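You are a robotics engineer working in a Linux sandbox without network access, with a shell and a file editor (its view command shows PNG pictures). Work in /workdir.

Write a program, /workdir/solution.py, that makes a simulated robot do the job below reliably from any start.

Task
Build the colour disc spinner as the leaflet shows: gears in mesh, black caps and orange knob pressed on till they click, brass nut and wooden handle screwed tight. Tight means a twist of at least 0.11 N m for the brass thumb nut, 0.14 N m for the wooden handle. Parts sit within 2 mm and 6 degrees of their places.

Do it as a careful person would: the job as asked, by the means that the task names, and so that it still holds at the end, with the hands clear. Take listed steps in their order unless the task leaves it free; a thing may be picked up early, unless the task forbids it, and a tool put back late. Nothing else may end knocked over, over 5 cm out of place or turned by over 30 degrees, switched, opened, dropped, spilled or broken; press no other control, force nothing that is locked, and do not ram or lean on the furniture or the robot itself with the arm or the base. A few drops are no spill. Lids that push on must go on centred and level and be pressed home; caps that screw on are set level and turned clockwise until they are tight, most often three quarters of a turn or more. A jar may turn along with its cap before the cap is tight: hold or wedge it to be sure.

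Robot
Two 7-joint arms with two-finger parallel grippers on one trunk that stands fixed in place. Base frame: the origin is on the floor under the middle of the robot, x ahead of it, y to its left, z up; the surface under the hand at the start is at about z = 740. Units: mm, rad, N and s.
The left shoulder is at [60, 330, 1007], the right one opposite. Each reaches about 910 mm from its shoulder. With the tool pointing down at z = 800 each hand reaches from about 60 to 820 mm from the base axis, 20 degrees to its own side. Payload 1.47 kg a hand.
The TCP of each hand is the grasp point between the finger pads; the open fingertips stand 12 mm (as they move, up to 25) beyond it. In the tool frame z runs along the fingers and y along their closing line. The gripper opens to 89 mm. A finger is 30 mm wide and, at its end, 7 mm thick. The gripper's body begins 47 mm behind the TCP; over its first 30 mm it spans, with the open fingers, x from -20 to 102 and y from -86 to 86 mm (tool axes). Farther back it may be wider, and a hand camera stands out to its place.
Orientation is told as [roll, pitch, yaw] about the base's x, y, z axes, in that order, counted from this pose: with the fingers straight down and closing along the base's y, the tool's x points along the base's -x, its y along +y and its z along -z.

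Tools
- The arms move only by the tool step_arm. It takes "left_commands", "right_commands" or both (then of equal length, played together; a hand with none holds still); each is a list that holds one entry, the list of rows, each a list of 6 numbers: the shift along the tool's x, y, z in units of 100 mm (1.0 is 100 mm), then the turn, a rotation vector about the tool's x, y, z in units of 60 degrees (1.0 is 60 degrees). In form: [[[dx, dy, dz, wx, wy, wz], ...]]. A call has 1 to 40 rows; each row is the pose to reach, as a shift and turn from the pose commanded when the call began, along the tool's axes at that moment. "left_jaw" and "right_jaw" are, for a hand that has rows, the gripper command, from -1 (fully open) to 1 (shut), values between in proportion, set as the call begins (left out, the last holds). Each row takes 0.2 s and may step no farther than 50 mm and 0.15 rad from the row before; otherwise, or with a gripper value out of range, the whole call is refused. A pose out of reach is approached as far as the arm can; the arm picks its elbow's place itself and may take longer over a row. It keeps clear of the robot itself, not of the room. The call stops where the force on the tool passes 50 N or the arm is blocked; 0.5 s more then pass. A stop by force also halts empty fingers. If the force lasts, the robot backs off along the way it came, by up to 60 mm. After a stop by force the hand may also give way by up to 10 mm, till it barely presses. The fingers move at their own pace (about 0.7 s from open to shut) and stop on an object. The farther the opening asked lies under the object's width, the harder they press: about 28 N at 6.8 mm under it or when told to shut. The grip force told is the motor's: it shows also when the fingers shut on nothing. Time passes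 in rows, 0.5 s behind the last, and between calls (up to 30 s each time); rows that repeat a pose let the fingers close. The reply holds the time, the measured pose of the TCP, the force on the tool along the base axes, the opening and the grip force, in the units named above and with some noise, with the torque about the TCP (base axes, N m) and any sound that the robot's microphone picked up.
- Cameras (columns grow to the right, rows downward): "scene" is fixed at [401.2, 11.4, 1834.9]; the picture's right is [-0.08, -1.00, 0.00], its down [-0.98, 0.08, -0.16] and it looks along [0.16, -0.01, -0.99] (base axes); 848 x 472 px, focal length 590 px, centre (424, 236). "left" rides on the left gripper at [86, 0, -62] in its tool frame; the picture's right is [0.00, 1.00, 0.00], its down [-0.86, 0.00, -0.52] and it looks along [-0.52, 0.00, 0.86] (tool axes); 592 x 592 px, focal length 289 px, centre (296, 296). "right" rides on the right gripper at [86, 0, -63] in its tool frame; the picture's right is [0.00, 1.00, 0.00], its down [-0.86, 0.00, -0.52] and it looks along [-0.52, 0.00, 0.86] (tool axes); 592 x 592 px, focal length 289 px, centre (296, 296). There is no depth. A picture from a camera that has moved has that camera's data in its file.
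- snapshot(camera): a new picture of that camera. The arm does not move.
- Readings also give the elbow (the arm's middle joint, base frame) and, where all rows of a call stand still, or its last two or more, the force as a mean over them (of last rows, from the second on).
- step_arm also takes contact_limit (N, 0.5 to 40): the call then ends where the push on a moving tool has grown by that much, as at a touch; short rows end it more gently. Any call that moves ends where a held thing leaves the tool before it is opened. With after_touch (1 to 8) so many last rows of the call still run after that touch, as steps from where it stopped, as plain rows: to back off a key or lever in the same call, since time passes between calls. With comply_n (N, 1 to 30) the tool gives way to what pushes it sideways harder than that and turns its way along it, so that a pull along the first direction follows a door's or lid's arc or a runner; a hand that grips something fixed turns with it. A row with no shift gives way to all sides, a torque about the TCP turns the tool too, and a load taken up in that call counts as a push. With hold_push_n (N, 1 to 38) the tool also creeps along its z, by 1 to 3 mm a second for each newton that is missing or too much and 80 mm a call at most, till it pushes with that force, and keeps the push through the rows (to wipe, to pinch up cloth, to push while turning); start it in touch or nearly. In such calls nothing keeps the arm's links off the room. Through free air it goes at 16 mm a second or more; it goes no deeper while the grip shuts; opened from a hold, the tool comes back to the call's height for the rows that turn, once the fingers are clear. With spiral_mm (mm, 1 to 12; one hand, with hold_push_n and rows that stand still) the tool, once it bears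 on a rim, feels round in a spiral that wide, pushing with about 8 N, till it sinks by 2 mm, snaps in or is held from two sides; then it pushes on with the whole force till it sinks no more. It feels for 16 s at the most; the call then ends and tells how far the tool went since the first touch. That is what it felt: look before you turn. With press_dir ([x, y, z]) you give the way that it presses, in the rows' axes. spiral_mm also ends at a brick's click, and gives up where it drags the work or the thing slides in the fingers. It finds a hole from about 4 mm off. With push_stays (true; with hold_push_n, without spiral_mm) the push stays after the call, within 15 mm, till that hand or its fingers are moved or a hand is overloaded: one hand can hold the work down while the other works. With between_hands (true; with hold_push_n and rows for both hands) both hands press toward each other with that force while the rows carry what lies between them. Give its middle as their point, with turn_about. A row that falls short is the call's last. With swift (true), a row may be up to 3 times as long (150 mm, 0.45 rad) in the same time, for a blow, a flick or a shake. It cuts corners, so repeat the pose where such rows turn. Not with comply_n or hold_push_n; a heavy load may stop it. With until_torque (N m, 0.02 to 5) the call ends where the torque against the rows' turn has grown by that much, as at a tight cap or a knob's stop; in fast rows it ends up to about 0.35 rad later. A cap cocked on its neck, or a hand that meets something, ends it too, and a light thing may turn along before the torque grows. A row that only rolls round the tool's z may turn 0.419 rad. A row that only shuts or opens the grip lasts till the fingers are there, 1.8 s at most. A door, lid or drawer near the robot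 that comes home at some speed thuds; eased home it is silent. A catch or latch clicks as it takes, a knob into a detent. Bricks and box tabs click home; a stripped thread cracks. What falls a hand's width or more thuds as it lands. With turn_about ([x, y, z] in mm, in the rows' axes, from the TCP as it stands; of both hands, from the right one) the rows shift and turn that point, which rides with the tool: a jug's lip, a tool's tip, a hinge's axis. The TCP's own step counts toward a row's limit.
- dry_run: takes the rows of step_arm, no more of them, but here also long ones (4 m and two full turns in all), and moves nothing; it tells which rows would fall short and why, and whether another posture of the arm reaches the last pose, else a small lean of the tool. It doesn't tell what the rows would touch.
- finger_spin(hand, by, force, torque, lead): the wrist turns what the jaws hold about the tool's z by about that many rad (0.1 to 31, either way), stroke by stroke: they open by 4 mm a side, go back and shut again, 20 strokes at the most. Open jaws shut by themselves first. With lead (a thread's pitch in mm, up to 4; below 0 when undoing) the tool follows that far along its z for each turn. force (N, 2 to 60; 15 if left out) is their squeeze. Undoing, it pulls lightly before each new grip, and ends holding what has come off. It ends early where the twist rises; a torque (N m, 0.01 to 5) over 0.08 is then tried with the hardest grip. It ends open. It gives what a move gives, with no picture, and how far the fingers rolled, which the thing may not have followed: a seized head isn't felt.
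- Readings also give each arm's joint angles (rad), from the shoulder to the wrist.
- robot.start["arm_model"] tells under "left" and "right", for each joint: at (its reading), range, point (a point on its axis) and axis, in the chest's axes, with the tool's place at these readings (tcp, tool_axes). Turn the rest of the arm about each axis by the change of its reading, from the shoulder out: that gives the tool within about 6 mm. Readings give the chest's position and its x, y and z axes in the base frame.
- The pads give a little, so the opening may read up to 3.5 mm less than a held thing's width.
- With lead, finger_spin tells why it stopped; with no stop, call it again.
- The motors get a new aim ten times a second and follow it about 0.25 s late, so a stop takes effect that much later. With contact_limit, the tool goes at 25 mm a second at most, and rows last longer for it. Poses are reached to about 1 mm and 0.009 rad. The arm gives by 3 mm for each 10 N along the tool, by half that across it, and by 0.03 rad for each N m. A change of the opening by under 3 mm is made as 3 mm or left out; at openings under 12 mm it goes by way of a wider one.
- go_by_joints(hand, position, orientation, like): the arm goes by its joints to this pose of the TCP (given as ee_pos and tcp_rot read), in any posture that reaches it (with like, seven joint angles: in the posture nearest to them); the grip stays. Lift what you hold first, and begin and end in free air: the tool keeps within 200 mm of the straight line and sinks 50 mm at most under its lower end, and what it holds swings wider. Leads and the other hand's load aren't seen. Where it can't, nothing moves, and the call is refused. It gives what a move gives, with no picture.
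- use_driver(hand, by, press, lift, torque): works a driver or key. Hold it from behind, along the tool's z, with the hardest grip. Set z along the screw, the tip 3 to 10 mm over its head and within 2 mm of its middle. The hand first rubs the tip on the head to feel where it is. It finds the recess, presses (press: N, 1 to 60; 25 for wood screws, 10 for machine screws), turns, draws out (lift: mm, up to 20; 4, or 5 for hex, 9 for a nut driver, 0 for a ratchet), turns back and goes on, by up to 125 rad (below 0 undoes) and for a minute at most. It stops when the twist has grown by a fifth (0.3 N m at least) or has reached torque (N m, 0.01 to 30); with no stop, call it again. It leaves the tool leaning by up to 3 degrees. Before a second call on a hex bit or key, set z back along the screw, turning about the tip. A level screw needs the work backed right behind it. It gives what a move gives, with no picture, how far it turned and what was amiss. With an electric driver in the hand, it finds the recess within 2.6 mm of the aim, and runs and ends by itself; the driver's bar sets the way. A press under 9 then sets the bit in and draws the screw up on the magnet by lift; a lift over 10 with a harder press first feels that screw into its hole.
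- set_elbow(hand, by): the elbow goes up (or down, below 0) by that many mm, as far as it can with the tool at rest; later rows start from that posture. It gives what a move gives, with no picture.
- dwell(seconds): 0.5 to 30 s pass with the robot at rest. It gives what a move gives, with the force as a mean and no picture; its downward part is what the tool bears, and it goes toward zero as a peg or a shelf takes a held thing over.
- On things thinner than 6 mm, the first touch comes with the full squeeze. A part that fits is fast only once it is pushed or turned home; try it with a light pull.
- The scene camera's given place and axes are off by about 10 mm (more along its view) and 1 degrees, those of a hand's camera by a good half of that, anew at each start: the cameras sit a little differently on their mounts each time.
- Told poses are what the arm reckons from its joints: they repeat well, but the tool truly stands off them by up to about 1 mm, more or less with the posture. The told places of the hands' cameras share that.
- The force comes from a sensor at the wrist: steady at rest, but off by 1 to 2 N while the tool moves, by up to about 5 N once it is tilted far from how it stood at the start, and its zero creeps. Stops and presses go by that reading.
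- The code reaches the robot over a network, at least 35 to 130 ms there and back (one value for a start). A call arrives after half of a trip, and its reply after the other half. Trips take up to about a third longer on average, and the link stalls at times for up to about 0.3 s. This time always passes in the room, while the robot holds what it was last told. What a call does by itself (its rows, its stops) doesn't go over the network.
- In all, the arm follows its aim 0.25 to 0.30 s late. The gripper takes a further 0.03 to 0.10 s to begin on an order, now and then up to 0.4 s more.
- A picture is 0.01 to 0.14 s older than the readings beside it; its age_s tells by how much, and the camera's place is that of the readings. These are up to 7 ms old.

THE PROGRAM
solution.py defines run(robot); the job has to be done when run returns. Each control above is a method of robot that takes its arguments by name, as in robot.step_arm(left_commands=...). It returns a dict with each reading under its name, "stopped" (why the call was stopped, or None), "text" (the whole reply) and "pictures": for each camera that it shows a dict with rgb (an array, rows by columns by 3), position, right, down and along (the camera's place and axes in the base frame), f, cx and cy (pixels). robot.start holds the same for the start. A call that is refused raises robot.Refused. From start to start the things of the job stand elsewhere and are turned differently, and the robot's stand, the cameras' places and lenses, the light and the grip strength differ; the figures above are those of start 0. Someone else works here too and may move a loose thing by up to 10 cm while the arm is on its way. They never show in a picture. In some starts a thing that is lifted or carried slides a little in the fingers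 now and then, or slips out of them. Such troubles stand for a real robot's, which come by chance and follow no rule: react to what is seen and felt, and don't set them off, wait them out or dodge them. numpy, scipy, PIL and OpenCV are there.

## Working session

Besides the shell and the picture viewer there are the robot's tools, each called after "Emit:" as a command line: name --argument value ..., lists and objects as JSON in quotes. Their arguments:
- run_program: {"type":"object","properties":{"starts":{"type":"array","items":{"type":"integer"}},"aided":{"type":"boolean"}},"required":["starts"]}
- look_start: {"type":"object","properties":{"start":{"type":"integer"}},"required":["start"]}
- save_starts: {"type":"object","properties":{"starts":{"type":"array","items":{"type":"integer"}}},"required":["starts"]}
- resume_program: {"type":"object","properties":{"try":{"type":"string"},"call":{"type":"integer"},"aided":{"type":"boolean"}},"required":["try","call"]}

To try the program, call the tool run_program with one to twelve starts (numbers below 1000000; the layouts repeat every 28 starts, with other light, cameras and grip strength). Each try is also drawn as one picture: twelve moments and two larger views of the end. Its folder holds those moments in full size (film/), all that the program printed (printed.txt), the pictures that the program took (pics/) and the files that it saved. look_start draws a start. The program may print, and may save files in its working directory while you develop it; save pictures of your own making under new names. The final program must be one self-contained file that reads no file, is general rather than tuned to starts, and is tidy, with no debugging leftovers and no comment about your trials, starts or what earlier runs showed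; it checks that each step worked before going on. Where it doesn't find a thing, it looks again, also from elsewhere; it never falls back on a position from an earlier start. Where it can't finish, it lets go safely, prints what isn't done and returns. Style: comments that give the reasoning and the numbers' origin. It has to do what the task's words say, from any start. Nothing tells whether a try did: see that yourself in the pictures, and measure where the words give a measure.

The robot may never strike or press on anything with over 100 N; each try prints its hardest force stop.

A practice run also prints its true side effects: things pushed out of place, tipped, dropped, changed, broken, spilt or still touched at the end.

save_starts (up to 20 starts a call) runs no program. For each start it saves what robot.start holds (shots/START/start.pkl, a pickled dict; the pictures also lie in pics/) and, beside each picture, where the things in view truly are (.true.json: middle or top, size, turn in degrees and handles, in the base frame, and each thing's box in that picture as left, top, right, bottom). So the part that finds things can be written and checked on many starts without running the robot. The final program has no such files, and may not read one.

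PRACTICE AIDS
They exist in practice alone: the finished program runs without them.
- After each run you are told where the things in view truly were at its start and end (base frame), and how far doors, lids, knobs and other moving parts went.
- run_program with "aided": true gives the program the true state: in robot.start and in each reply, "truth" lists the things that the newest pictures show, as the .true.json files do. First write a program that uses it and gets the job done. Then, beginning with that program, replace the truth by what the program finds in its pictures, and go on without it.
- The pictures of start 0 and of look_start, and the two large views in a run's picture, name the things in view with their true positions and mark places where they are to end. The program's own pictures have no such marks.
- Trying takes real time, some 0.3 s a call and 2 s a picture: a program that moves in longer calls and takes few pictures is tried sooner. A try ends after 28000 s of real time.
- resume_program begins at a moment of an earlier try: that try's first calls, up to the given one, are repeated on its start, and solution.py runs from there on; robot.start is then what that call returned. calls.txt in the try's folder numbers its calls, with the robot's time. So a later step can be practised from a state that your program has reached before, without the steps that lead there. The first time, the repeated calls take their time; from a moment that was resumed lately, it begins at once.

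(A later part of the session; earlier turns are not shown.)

View /workdir/tmp/a.png

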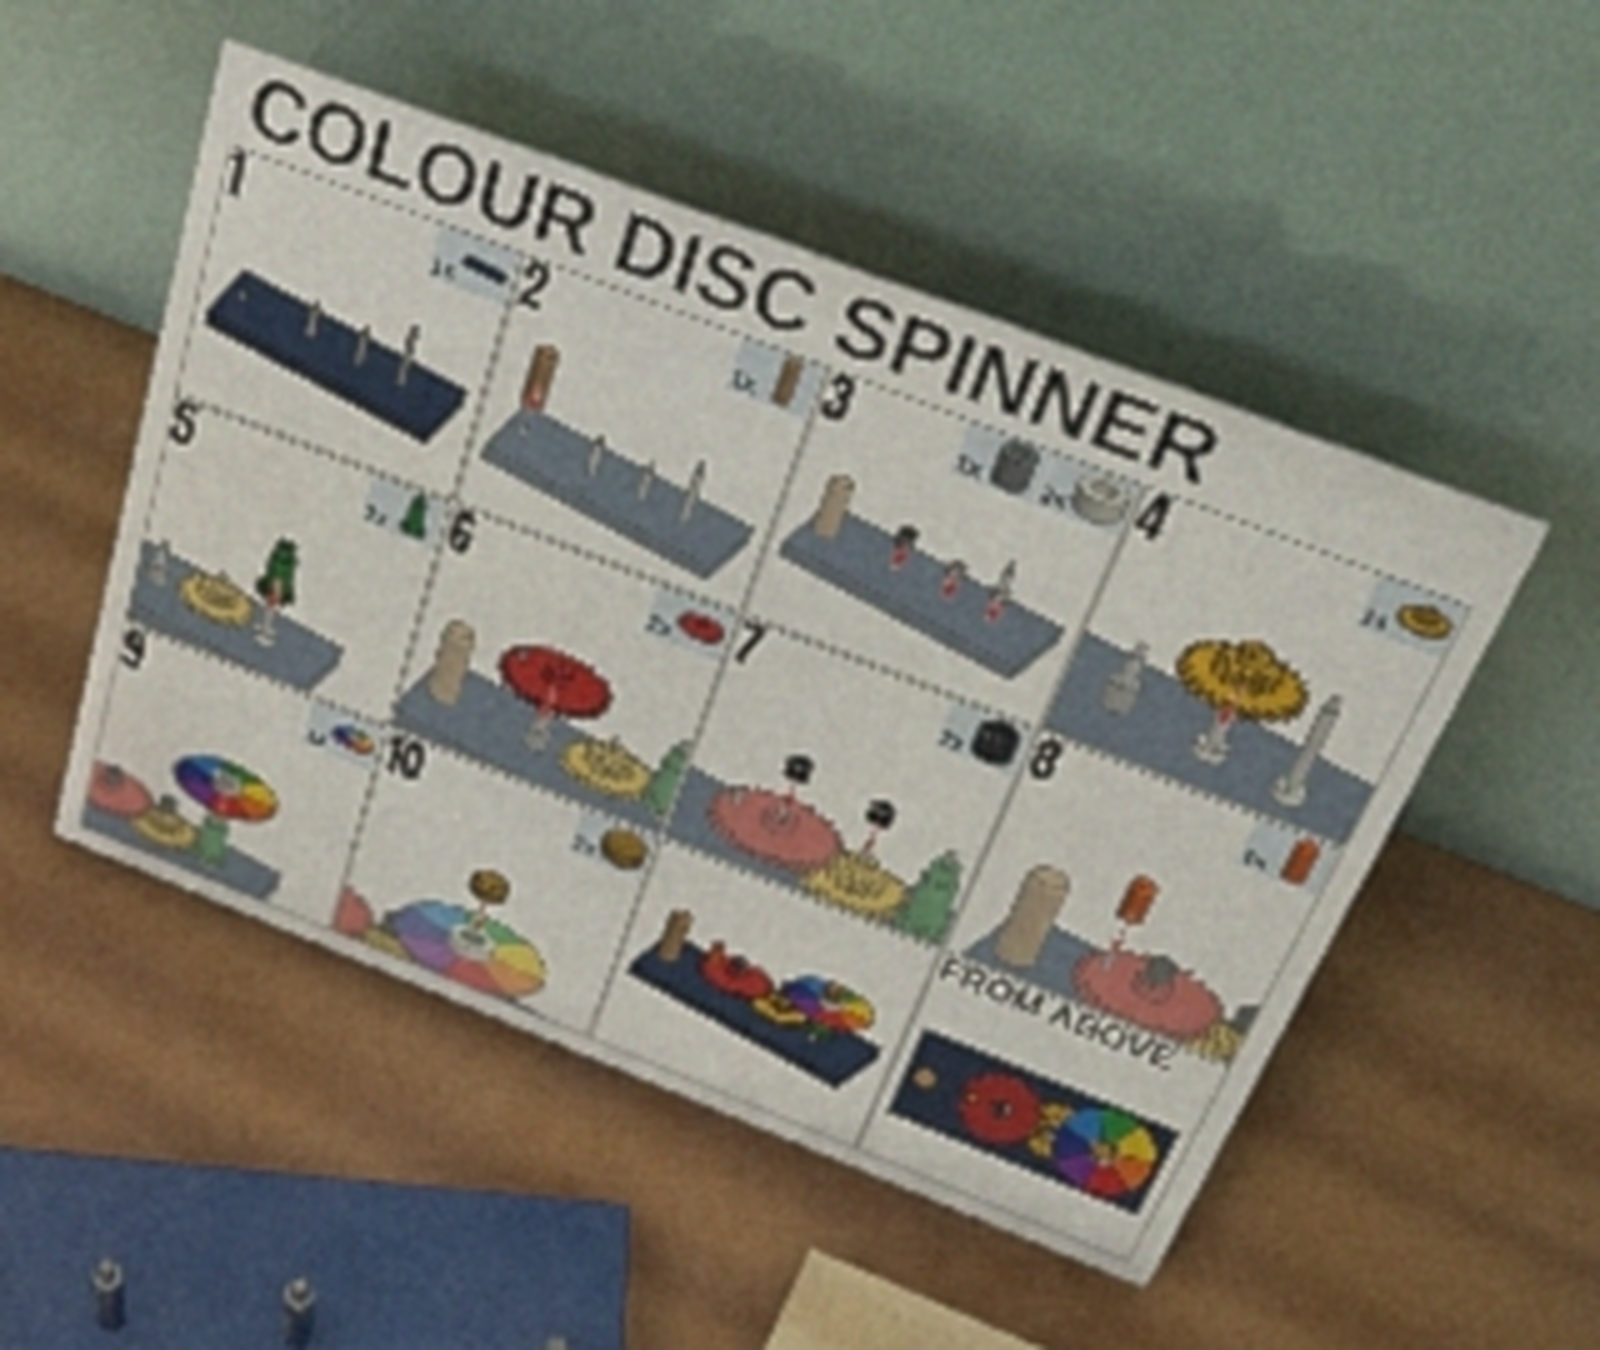

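```bash
cd /workdir; mkdir -p dev; cat > dev/lib0.py <<'E'
import numpy as np, time, os, pickle
from scipy.spatial.transform import Rotation as Rot
R0=np.diag([-1.,1.,-1.])
def rpy2R(r): return Rot.from_euler('xyz',r).as_matrix()@R0
def R2rpy(R): return Rot.from_matrix(R@R0.T).as_euler('xyz')
def ori(yaw=0,pitch=0,roll=0):
    return rpy2R(np.radians([roll,pitch,yaw]))
class B:
    def __init__(s,robot):
        s.r=robot; s.last=robot.start; s.n=0
    def pose(s,h):
        return np.array(s.last[h+'_ee_pos'],float), rpy2R(s.last[h+'_tcp_rot'])
    def call(s,name,**k):
        t=time.time()
        r=getattr(s.r,name)(**k)
        if 'left_ee_pos' in r: s.last=r
        s.dt=time.time()-t
        return r
    def move(s,h,p=None,R=None,jaw=None,step=40,astep=0.14,hold=0,**kw):
        p0,Ra=s.pose(h)
        if p is None: p=p0
        if R is None: R=Ra
        d=Ra.T@(np.array(p,float)-p0); w=Rot.from_matrix(Ra.T@R).as_rotvec()
        n=int(max(1,np.ceil(np.linalg.norm(d)/step),np.ceil(np.linalg.norm(w)/astep)))
        rows=[list(d*k/n/100)+list(w*k/n/(np.pi/3)) for k in range(1,n+1)]
        rows+= [rows[-1]]*hold
        a={h+'_commands':[rows]}
        if jaw is not None: a[h+'_jaw']=jaw
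        return s.call('step_arm',**a,**kw)
    def save(s,name,r,cam):
        pickle.dump({'pic':dict(r['pictures'][cam]),'last':{k:v for k,v in s.last.items() if k!='pictures'}},open(name+'.pkl','wb'))
        from PIL import Image
        Image.fromarray(r['pictures'][cam]['rgb']).save(name+'.png')
    def lookat(s,h,target,dist,yaw,pitch=0):
        R=ori(yaw,pitch)
        along=R@np.array([-0.519,0,0.855]); c=np.array(target)-dist*along
        return s.move(h,c-R@np.array([86,0,-62.]),R)
def T(r,name):
    t=r['truth']
    if isinstance(t,dict): t=t['things']
    return [x for x in t if x['name']==name]
E
cat dev/lib0.py > solution.py; cat >> solution.py <<'E'
def run(robot):
    print(os.getcwd(), os.path.exists('/workdir/dev'), [a for a in dir(robot) if not a.startswith('_')])
    b=B(robot)
    print(robot.start['truth'])
    r=b.move('left',[448,200,1033])
    print(b.dt, r.keys(), r['pictures'].keys()); print(r['text'])
    r=b.call('snapshot',camera='left'); print(b.dt, r.keys()); print(r['text'])
    r=b.move('left',[448,300,1033],jaw=-1)
    r=b.move('right',[600,-50,1000],ori(0,-30))
    b.save('leaf0',b.call('snapshot',camera='right'),'right')
    r=b.move('right',[700,-10,940],ori(0,-35))
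    b.save('leaf1',b.call('snapshot',camera='right'),'right')
    print(r['text'])
    r=b.move('right',[600,-50,1000],ori(0,0))
    r=b.move('right',[640,-50,900],ori(0,0))
    b.save('base0',b.call('snapshot',camera='right'),'right')
    r=b.move('right',[620,-50,900],ori(-50,-20))
    b.save('base1',b.call('snapshot',camera='right'),'right')
    r=b.move('right',[690,-380,860],ori(0,0))
    b.save('rb0',b.call('snapshot',camera='right'),'right')
    r=b.move('right',[550,-380,800],ori(0,0))
    b.save('rb1',b.call('snapshot',camera='right'),'right')
    r=b.move('left',[680,270,870],ori(0,0))
    b.save('lb0',b.call('snapshot',camera='left'),'left')
    r=b.move('left',[560,270,850],ori(0,0))
    b.save('lb1',b.call('snapshot',camera='left'),'left')
    print(r['text'])
    print(b.call('dry_run',left_commands=[[[-3,0,0,0,0,0]]]))
E
```

```text
(no output)
```

Emit:
run_program --starts '[0]' --aided true

```text
start 0: the program ran to its end; ended at 23 s after 21 calls; force stops 0; side effects: none; picture: runs/003_start0/film.png
truly, at the start (base frame, mm): spinner base middle [651.0, -46.0, 793.0], turned 40.0 degrees; short white spacer middle [597.0, 342.0, 761.0], turned -60.0 degrees; short white spacer middle [568.0, 200.0, 745.0], turned 140.0 degrees; tall grey spacer middle [520.0, 277.0, 750.0], turned 112.0 degrees; yellow double gear middle [758.0, 203.0, 771.0], turned -66.0 degrees; green pinion middle [649.0, 213.0, 787.0], turned 38.0 degrees; red crank gear middle [705.0, 328.0, 767.0], turned -5.0 degrees; rainbow disc middle [720.0, -298.0, 763.0], turned -90.0 degrees; black axle cap middle [529.0, -362.0, 749.0], turned -76.0 degrees; black axle cap middle [556.0, -410.0, 749.0], turned -89.0 degrees; orange crank knob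 middle [734.0, -466.0, 748.0], turned 103.0 degrees; brass thumb nut middle [646.0, -437.0, 763.0], turned 16.0 degrees; wooden handle middle [751.0, -392.0, 769.0], turned 60.0 degrees; gear parts board middle [695.0, 270.0, 748.0], turned -93.0 degrees; disc parts board middle [680.0, -338.0, 748.0], turned -90.0 degrees
truly, at the end (base frame, mm): spinner base middle [651.0, -46.0, 793.0], turned 40.0 degrees; short white spacer middle [597.0, 342.0, 761.0], turned -60.0 degrees; short white spacer middle [568.0, 200.0, 745.0], turned 140.0 degrees; tall grey spacer middle [520.0, 277.0, 750.0], turned 112.0 degrees; yellow double gear middle [758.0, 203.0, 771.0], turned -66.0 degrees; green pinion middle [677.0, 252.0, 787.0], turned 40.0 degrees; red crank gear middle [705.0, 328.0, 767.0], turned -5.0 degrees; rainbow disc middle [720.0, -298.0, 763.0], turned -90.0 degrees; black axle cap middle [529.0, -362.0, 749.0], turned -76.0 degrees; black axle cap middle [556.0, -410.0, 749.0], turned -89.0 degrees; orange crank knob middle [734.0, -466.0, 748.0], turned 103.0 degrees; brass thumb nut middle [646.0, -437.0, 763.0], turned 16.0 degrees; wooden handle middle [751.0, -392.0, 769.0], turned 60.0 degrees; disc parts board middle [680.0, -338.0, 748.0], turned -90.0 degrees; gear parts board middle [695.0, 270.0, 748.0], turned -93.0 degrees; blue cloth middle [661.0, -558.0, 766.0], its own corners [[783.0, -555.0, 745.0], [676.0, -595.0, 745.0], [540.0, -585.0, 764.0], [673.0, -565.0, 792.0]], 20% lying open
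', 'centre': [651.0, -46.0, 793.0], 'size': [290.0, 120.0, 106.0], 'yaw': 40.0, 'tilt': 0, 'foot_top_z': [740.0, 846.0]}, {'name': 'short white spacer', 'centre': [597.0, 342.0, 761.0], 'size': [20.0, 19.0, 10.0], 'yaw': -60.0, 'tilt': 0, 'foot_top_z': [756.0, 766.0]}, {'name': 'short white spacer', 'centre': [568.0, 200.0, 745.0], 'size': [20.0, 19.0, 10.0], 'yaw': 140.0, 'tilt': 0, 'foot_top_z': [740.0, 750.0]}, {'name': 'tall grey spacer', 'centre': [520.0, 277.0, 750.0], 'size': [20.0, 19.0, 20.0], 'yaw': 112.0, 'tilt': 90, 'foot_top_z': [737.0, 762.0]}, {'name': 'yellow double gear', 'centre': [758.0, 203.0, 771.0], 'size': [77.0, 77.0, 30.0], 'yaw': -66.0, 'tilt': 0, 'foot_top_z': [756.0, 786.0]}, {'name': 'green pinion', 'centre': [677.0, 252.0, 787.0], 'size': [40.0, 40.0, 62.0], 'yaw': 40.0, 'tilt': 0, 'foot_top_z': [756.0, 818.0]}, {'name': 'red crank gear', 'centre': [705.0, 328.0, 767.0], 'size': [95.0, 95.0, 22.0], 'yaw': -5.0, 'tilt': 0, 'foot_top_z': [756.0, 778.0]}, {'name': 'rainbow disc', 'centre': [720.0, -298.0, 763.0], 'size': [110.0, 110.0, 14.0], 'yaw': -90.0, 'tilt': 0, 'foot_top_z': [756.0, 770.0]}, {'name': 'black axle cap', 'centre': [529.0, -362.0, 749.0], 'size': [18.0, 18.0, 14.0], 'yaw': -76.0, 'tilt': 90, 'foot_top_z': [738.0, 760.0]}, {'name': 'black axle cap', 'centre': [556.0, -410.0, 749.0], 'size': [18.0, 18.0, 14.0], 'yaw': -89.0, 'tilt': 89, 'foot_top_z': [740.0, 758.0]}, {'name': 'orange crank knob', 'centre': [734.0, -466.0, 748.0], 'size': [16.0, 16.0, 30.0], 'yaw': 103.0, 'tilt': 90, 'foot_top_z': [737.0, 759.0]}, {'name': 'brass thumb nut', 'centre': [646.0, -437.0, 763.0], 'size': [26.0, 25.0, 15.0], 'yaw': 16.0, 'tilt': 0, 'foot_top_z': [756.0, 771.0]}, {'name': 'wooden handle', 'centre': [751.0, -392.0, 769.0], 'size': [26.0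, 25.0, 75.0], 'yaw': 60.0, 'tilt': 90, 'foot_top_z': [756.0, 781.0]}, {'name': 'disc parts board', 'centre': [680.0, -338.0, 748.0], 'size': [230.0, 220.0, 16.0], 'yaw': -90.0, 'tilt': 0, 'foot_top_z': [740.0, 756.0]}, {'name': 'gear parts board', 'centre': [695.0, 270.0, 748.0], 'size': [230.0, 220.0, 16.0], 'yaw': -93.0, 'tilt': 0, 'foot_top_z': [740.0, 756.0]}, {'name': 'blue cloth', 'centre': [661.0, -558.0, 766.0], 'corners': [[509.0, -549.0, 767.0], [540.0, -618.0, 765.0], [760.0, -600.0, 747.0], [736.0, -501.0, 755.0]], 'top_z': 801.0, 'own_corners': [[783.0, -555.0, 745.0], [676.0, -595.0, 745.0], [540.0, -585.0, 764.0], [673.0, -565.0, 792.0]], 'lies_open': 0.2}], 'pictures': {}}
```

```bash
cd /workdir; ls runs/003_start0 runs/003_start0/*/; cut -c1-900 runs/003_start0/printed.txt; cat runs/003_start0/calls.txt | cut -c1-200
```

```text
runs/003_start0:
base0.pkl
base0.png
base1.pkl
base1.png
calls.txt
film
film.png
lb0.pkl
lb0.png
lb1.pkl
lb1.png
leaf0.pkl
leaf0.png
leaf1.pkl
leaf1.png
pics
printed.txt
rb0.pkl
rb0.png
rb1.pkl
rb1.png
solution.py

runs/003_start0/film/:
00_0s.png
01_0s.png
02_6s.png
03_6s.png
04_6s.png
05_12s.png
06_12s.png
07_18s.png
08_18s.png
09_18s.png
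10_23s.png
11_23s.png

runs/003_start0/pics/:
000_left.json
000_left.png
000_right.json
000_right.png
000_scene.json
000_scene.png
002_left.json
002_left.png
005_right.json
005_right.png
008_right.json
008_right.png
011_right.json
011_right.png
014_right.json
014_right.png
016_right.json
016_right.png
019_right.json
019_right.png
021_left.json
021_left.png
023_left.json
023_left.png
/workdir/runs/003_start0 True ['Refused', 'start']
[{'name': 'spinner base', 'centre': [651.0, -46.0, 793.0], 'size': [290.0, 120.0, 106.0], 'yaw': 40.0, 'tilt': 0, 'foot_top_z': [740.0, 846.0]}, {'name': 'short white spacer', 'centre': [597.0, 342.0, 761.0], 'size': [20.0, 19.0, 10.0], 'yaw': -60.0, 'tilt': 0, 'foot_top_z': [756.0, 766.0]}, {'name': 'short white spacer', 'centre': [568.0, 200.0, 745.0], 'size': [20.0, 19.0, 10.0], 'yaw': 140.0, 'tilt': 0, 'foot_top_z': [740.0, 750.0]}, {'name': 'tall grey spacer', 'centre': [520.0, 277.0, 750.0], 'size': [20.0, 19.0, 20.0], 'yaw': 112.0, 'tilt': 90, 'foot_top_z': [737.0, 762.0]}, {'name': 'yellow double gear', 'centre': [758.0, 203.0, 771.0], 'size': [77.0, 77.0, 30.0], 'yaw': -66.0, 'tilt': 0, 'foot_top_z': [756.0, 786.0]}, {'name': 'green pinion', 'centre': [649.0, 213.0, 787.0], 'size': [40.0, 40.0, 62.0], 'yaw': 38.0, 'tilt': 0, 'foot_top_z': [756.0, 818.0]}, {'name': 'red crank gea
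0.9543182849884033 dict_keys(['stopped', 'text', 'time', 'left_ee_pos', 'left_tcp_rot', 'left_contact_force', 'left_ft_torque', 'left_finger_gap', 'left_grip_force', 'left_joint angles', 'left_elbow', 'right_ee_pos', 'right_tcp_rot', 'right_contact_force', 'right_ft_torque', 'right_finger_gap', 'right_grip_force', 'right_joint angles', 'right_elbow', "left joints allow a turn about the tool's z of", 'chest position', 'chest axes', 'truth', 'pictures']) dict_keys([])
time: 1.2
left_ee_pos: [447.3, 199.6, 1032.3]
left_tcp_rot: [-0.002, 0.0, 0.0]
left_contact_force: [-0.3, -0.1, 0.2]
left_ft_torque: [0.02, -0.05, 0.0]
left_finger_gap: 88.8
left_grip_force: 0.1
left_joint angles: [0.637, -0.248, -0.281, 2.101, -0.07, 1.278, -2.756]
left_elbow: [49.9, 355.0, 1302.9]
right_ee_pos: [415.5, -203.5, 1086.1]
right_tcp_rot: [0.0, 0.002, 0.0]
right_contact_force: [0.0, 0.1, 0.3]
right_ft_torque: [0.0, -0.01, 0.01]
right_finger_gap: 88.8
right_grip_force: 0.1
right_joint angles: [1.401, -0.545, -0.792, 2.023, -0.377, 1.525, -2.436]
right_elbow: [77.1, -455.0, 1276.9]
left joints allow a turn about the tool's z of: [0.349, -5.934]
chest position: [0.0, -0.0, 1006.9]
chest axes: [[1.0, 0.0, 0.0], [0.0, 1.0, 0.0], [0.0, 0.0, 1.0]]
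0.9806251525878906 dict_keys(['stopped', 'text', 'taken', 'truth', 'pictures'])
taken
time: 6.3
left_ee_pos: [448.8, 300.0, 1033.5]
left_tcp_rot: [0.0, -0.002, 0.0]
left_contact_force: [0.0, -0.1, 0.2]
left_ft_torque: [0.01, 0.0, 0.0]
left_finger_gap: 88.8
left_grip_force: 0.0
left_joint angles: [0.543, -0.332, -0.403, 2.155, -0.133, 1.293, -2.944]
left_elbow: [28.0, 373.2, 1300.0]
right_ee_pos: [699.5, -7.4, 938.8]
right_tcp_rot: [0.01, -0.614, -0.003]
right_contact_force: [-1.4, -0.4, -0.9]
right_ft_torque: [0.06, -0.25, 0.03]
right_finger_gap: 88.8
right_grip_force: 0.1
right_joint angles: [1.103, 0.675, -0.728, 1.607, 0.215, 0.464, -2.693]
right_elbow: [187.2, -155.0, 1211.0]
right joints allow a turn about the tool's z of: [6.283, -0.873]
chest position: [0.0, -0.0, 1006.9]
chest axes: [[1.0, 0.0001, 0.0], [-0.0001, 1.0, 0.0], [0.0, 0.0, 1.0]]
time: 22.4
left_ee_pos: [559.1, 269.4, 849.8]
left_tcp_rot: [0.0, -0.003, 0.001]
left_contact_force: [-0.2, -0.2, 0.1]
left_ft_torque: [0.04, -0.03, 0.0]
left_finger_gap: 88.8
left_grip_force: 0.2
left_joint angles: [0.134, 0.257, -0.014, 2.079, 0.003, 0.805, -3.025]
left_elbow: [184.1, 314.1, 1277.1]
right_ee_pos: [549.9, -382.4, 800.1]
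right_tcp_rot: [0.0, -0.002, -0.002]
right_contact_force: [-0.1, 0.1, 0.2]
right_ft_torque: [0.0, 0.0, 0.0]
right_finger_gap: 88.8
right_grip_force: 0.0
right_joint angles: [-0.541, 0.361, 0.443, 2.143, -0.243, 0.682, -3.074]
right_elbow: [198.1, -387.0, 1263.9]
left joints allow a turn about the tool's z of: [0.0, -6.283]
chest position: [-0.1, -0.0, 1006.9]
chest axes: [[1.0, 0.0001, 0.0001], [-0.0001, 1.0, 0.0], [-0.0001, 0.0, 1.0]]
{'stopped': None, 'text': 'left hand would fall short: row 1 (row 1: joint 7 at its end (1 is at the shoulder); short by 82.0 mm and 0.0 rad; no clear posture reaches the last pose from here)', 'left hand would fall short': 'row 1 (row 1: joint 7 at its end (1 is at the shoulder); short by 82.0 mm and 0.0 rad; no clear posture reaches the last pose from here)', 'truth': [{'name': 'spinner base', 'centre': [651.0, -46.0, 793.0], 'size': [290.0, 120.0, 106.0], 'yaw': 40.0, 'tilt': 0, 'foot_top_z': [740.0, 846.0]}, {'name': 'short white spacer', 'centre': [597.0, 342.0, 761.0], 'size': [20.0, 19.0, 10.0], 'yaw': -60.0, 'tilt': 0, 'foot_top_z': [756.0, 766.0]}, {'name': 'short white spacer', 'centre': [568.0, 200.0, 745.0], 'size': [20.0, 19.0, 10.0], 'yaw': 140.0, 'tilt': 0, 'foot_top_z': [740.0, 750.0]}, {'name': 'tall grey spacer', 'centre': [520.0, 277.0, 750.0], 'size': [20.0, 19.0, 20.
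1 1.2 s step_arm
2 1.3 s snapshot
3 2.5 s step_arm
4 4.5 s step_arm
5 4.6 s snapshot
6 6.3 s step_arm
7 6.4 s snapshot
8 8.2 s step_arm
9 9.6 s step_arm
10 9.6 s snapshot
11 12.0 s step_arm
12 12.0 s snapshot
13 15.5 s step_arm
14 15.5 s snapshot
15 18.1 s step_arm
16 18.2 s snapshot
17 20.8 s step_arm
18 20.8 s snapshot
19 22.4 s step_arm
20 22.5 s snapshot
21 22.7 s dry_run
```

View /workdir/runs/003_start0/film.png

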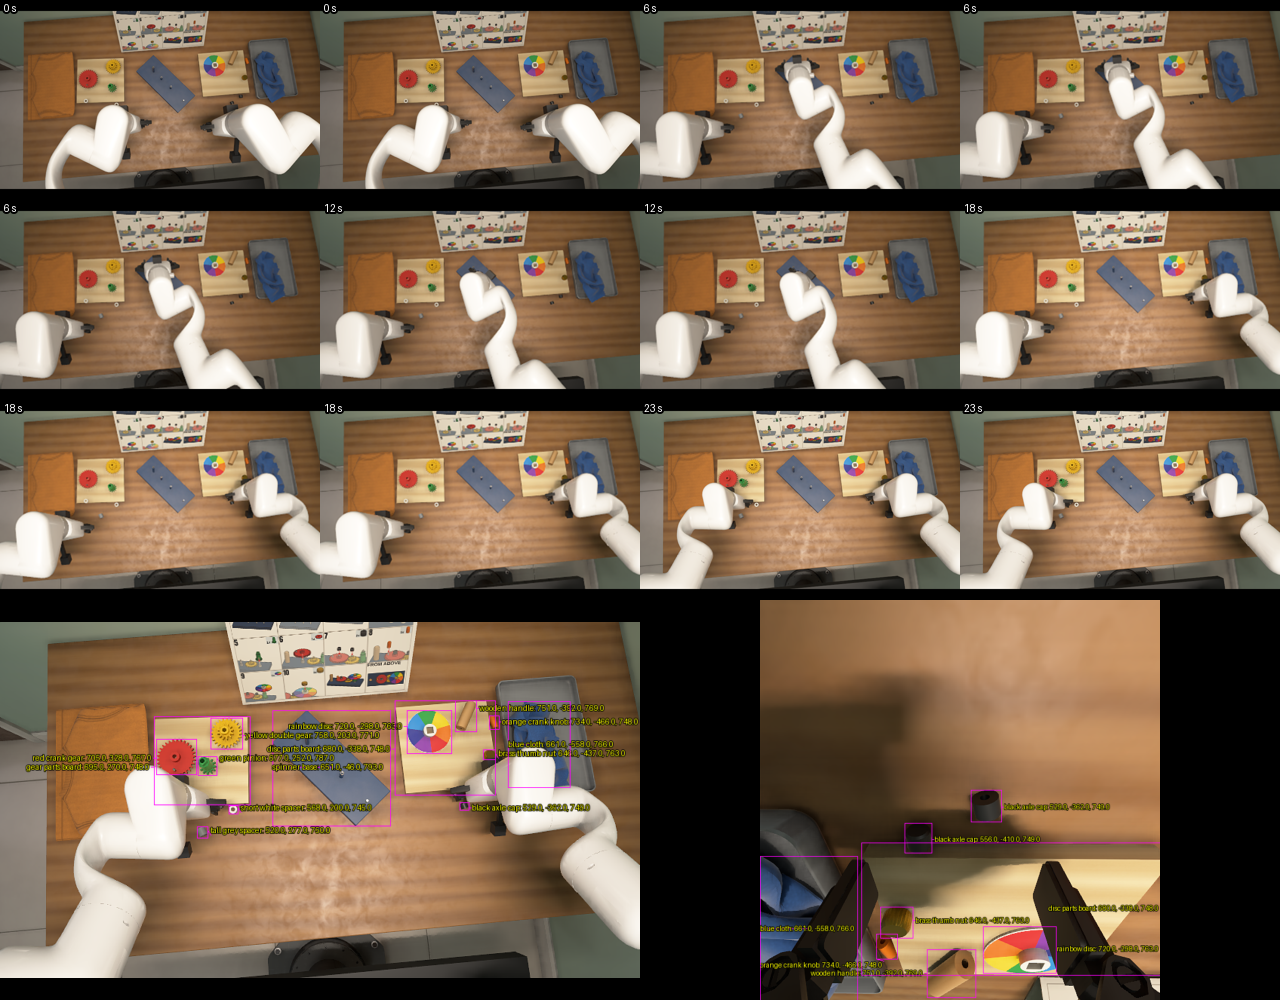

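```bash
cd /workdir; cat > dev/sheet.py <<'E'
import sys
from PIL import Image, ImageDraw
def sheet(files,out,cols=3,size=None,rot=True):
    ims=[Image.open(f).convert('RGB') for f in files]
    ims=[m.rotate(180) if rot and m.size[0]==m.size[1] else m for m in ims]
    if size: ims=[m.resize((size,int(size*m.size[1]/m.size[0])),Image.LANCZOS) for m in ims]
    w=max(m.size[0] for m in ims);h=max(m.size[1] for m in ims)
    rows=(len(ims)+cols-1)//cols
    W=Image.new('RGB',(w*cols,h*rows))
    for i,m in enumerate(ims):
        W.paste(m,((i%cols)*w,(i//cols)*h)); ImageDraw.Draw(W).text(((i%cols)*w+3,(i//cols)*h+3),files[i].split('/')[-1],fill=(0,255,255))
    W.save(out)
if __name__=='__main__':
    a=sys.argv
    sheet(a[3:],'/workdir/tmp/s.png',int(a[1]),int(a[2]) or None)
E
cd runs/003_start0; python3 ../../dev/sheet.py 2 900 leaf1.png base0.png base1.png lb0.png
```

```text
(no output)
```

View /workdir/tmp/s.png

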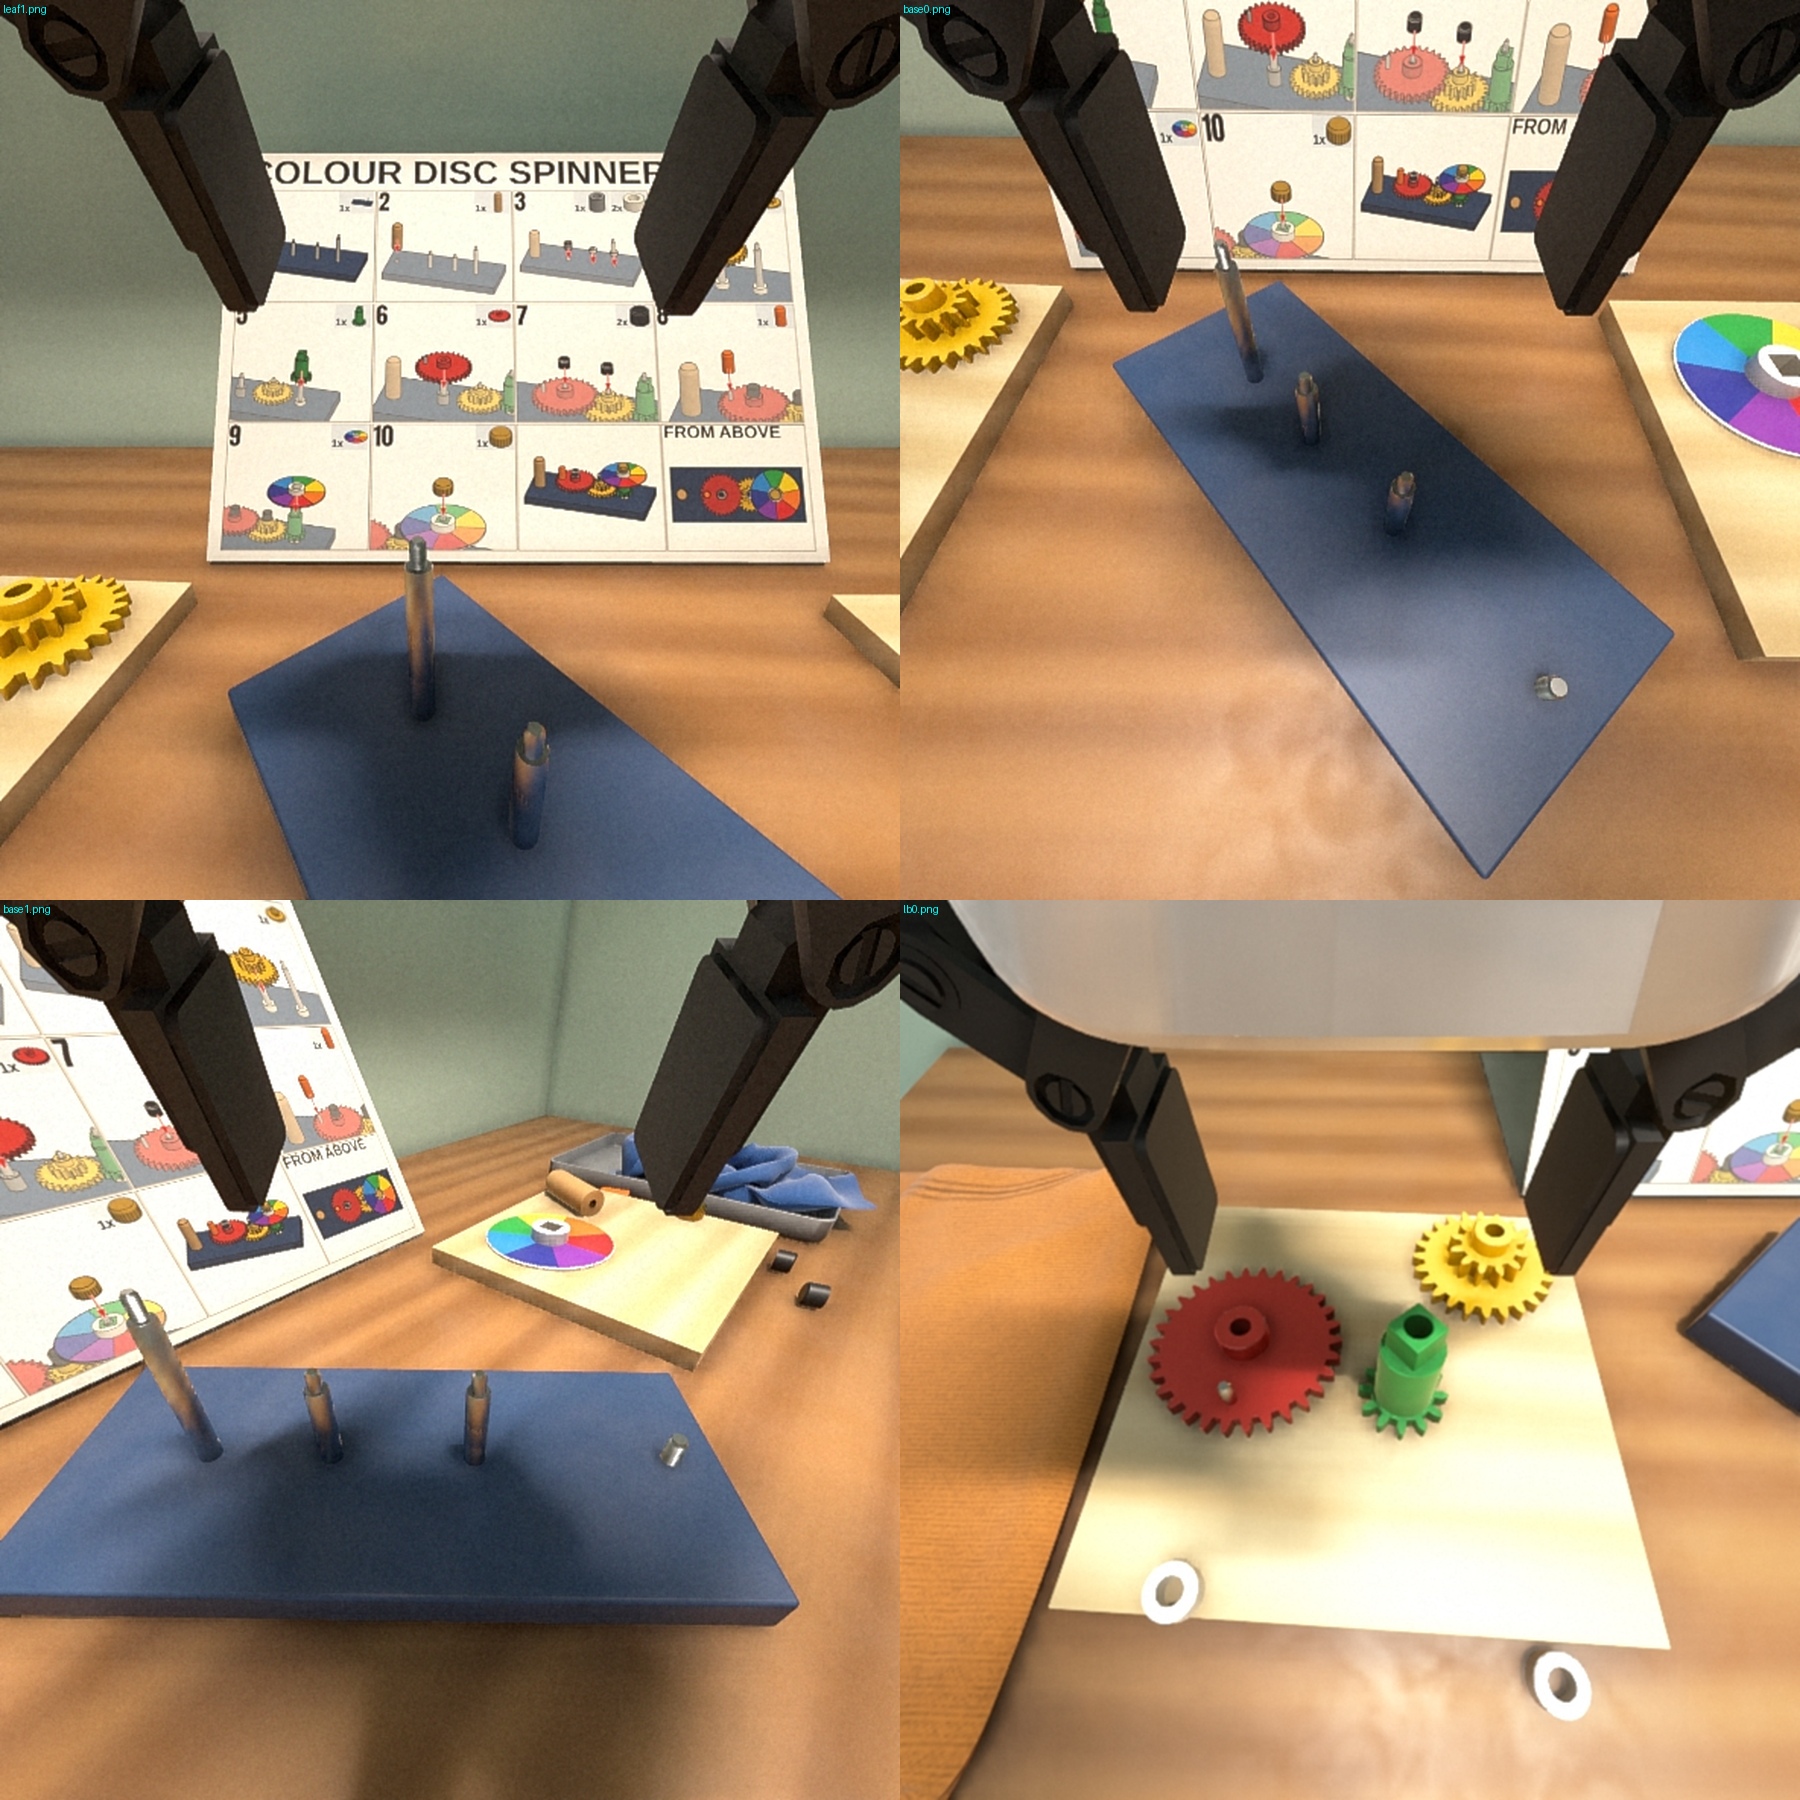

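```bash
cd /workdir/runs/003_start0; python3 ../../dev/sheet.py 3 650 rb0.png rb1.png lb1.png; cd /workdir; python3 - <<'E'
from PIL import Image
import sys; sys.path.insert(0,'dev')
from sheet import sheet
sheet([f'shots/{i}/pics/000_{c}.png' for i in range(1,11) for c in ('left','right')],'tmp/s2.png',5,380)
E
```

```text
(no output)
```

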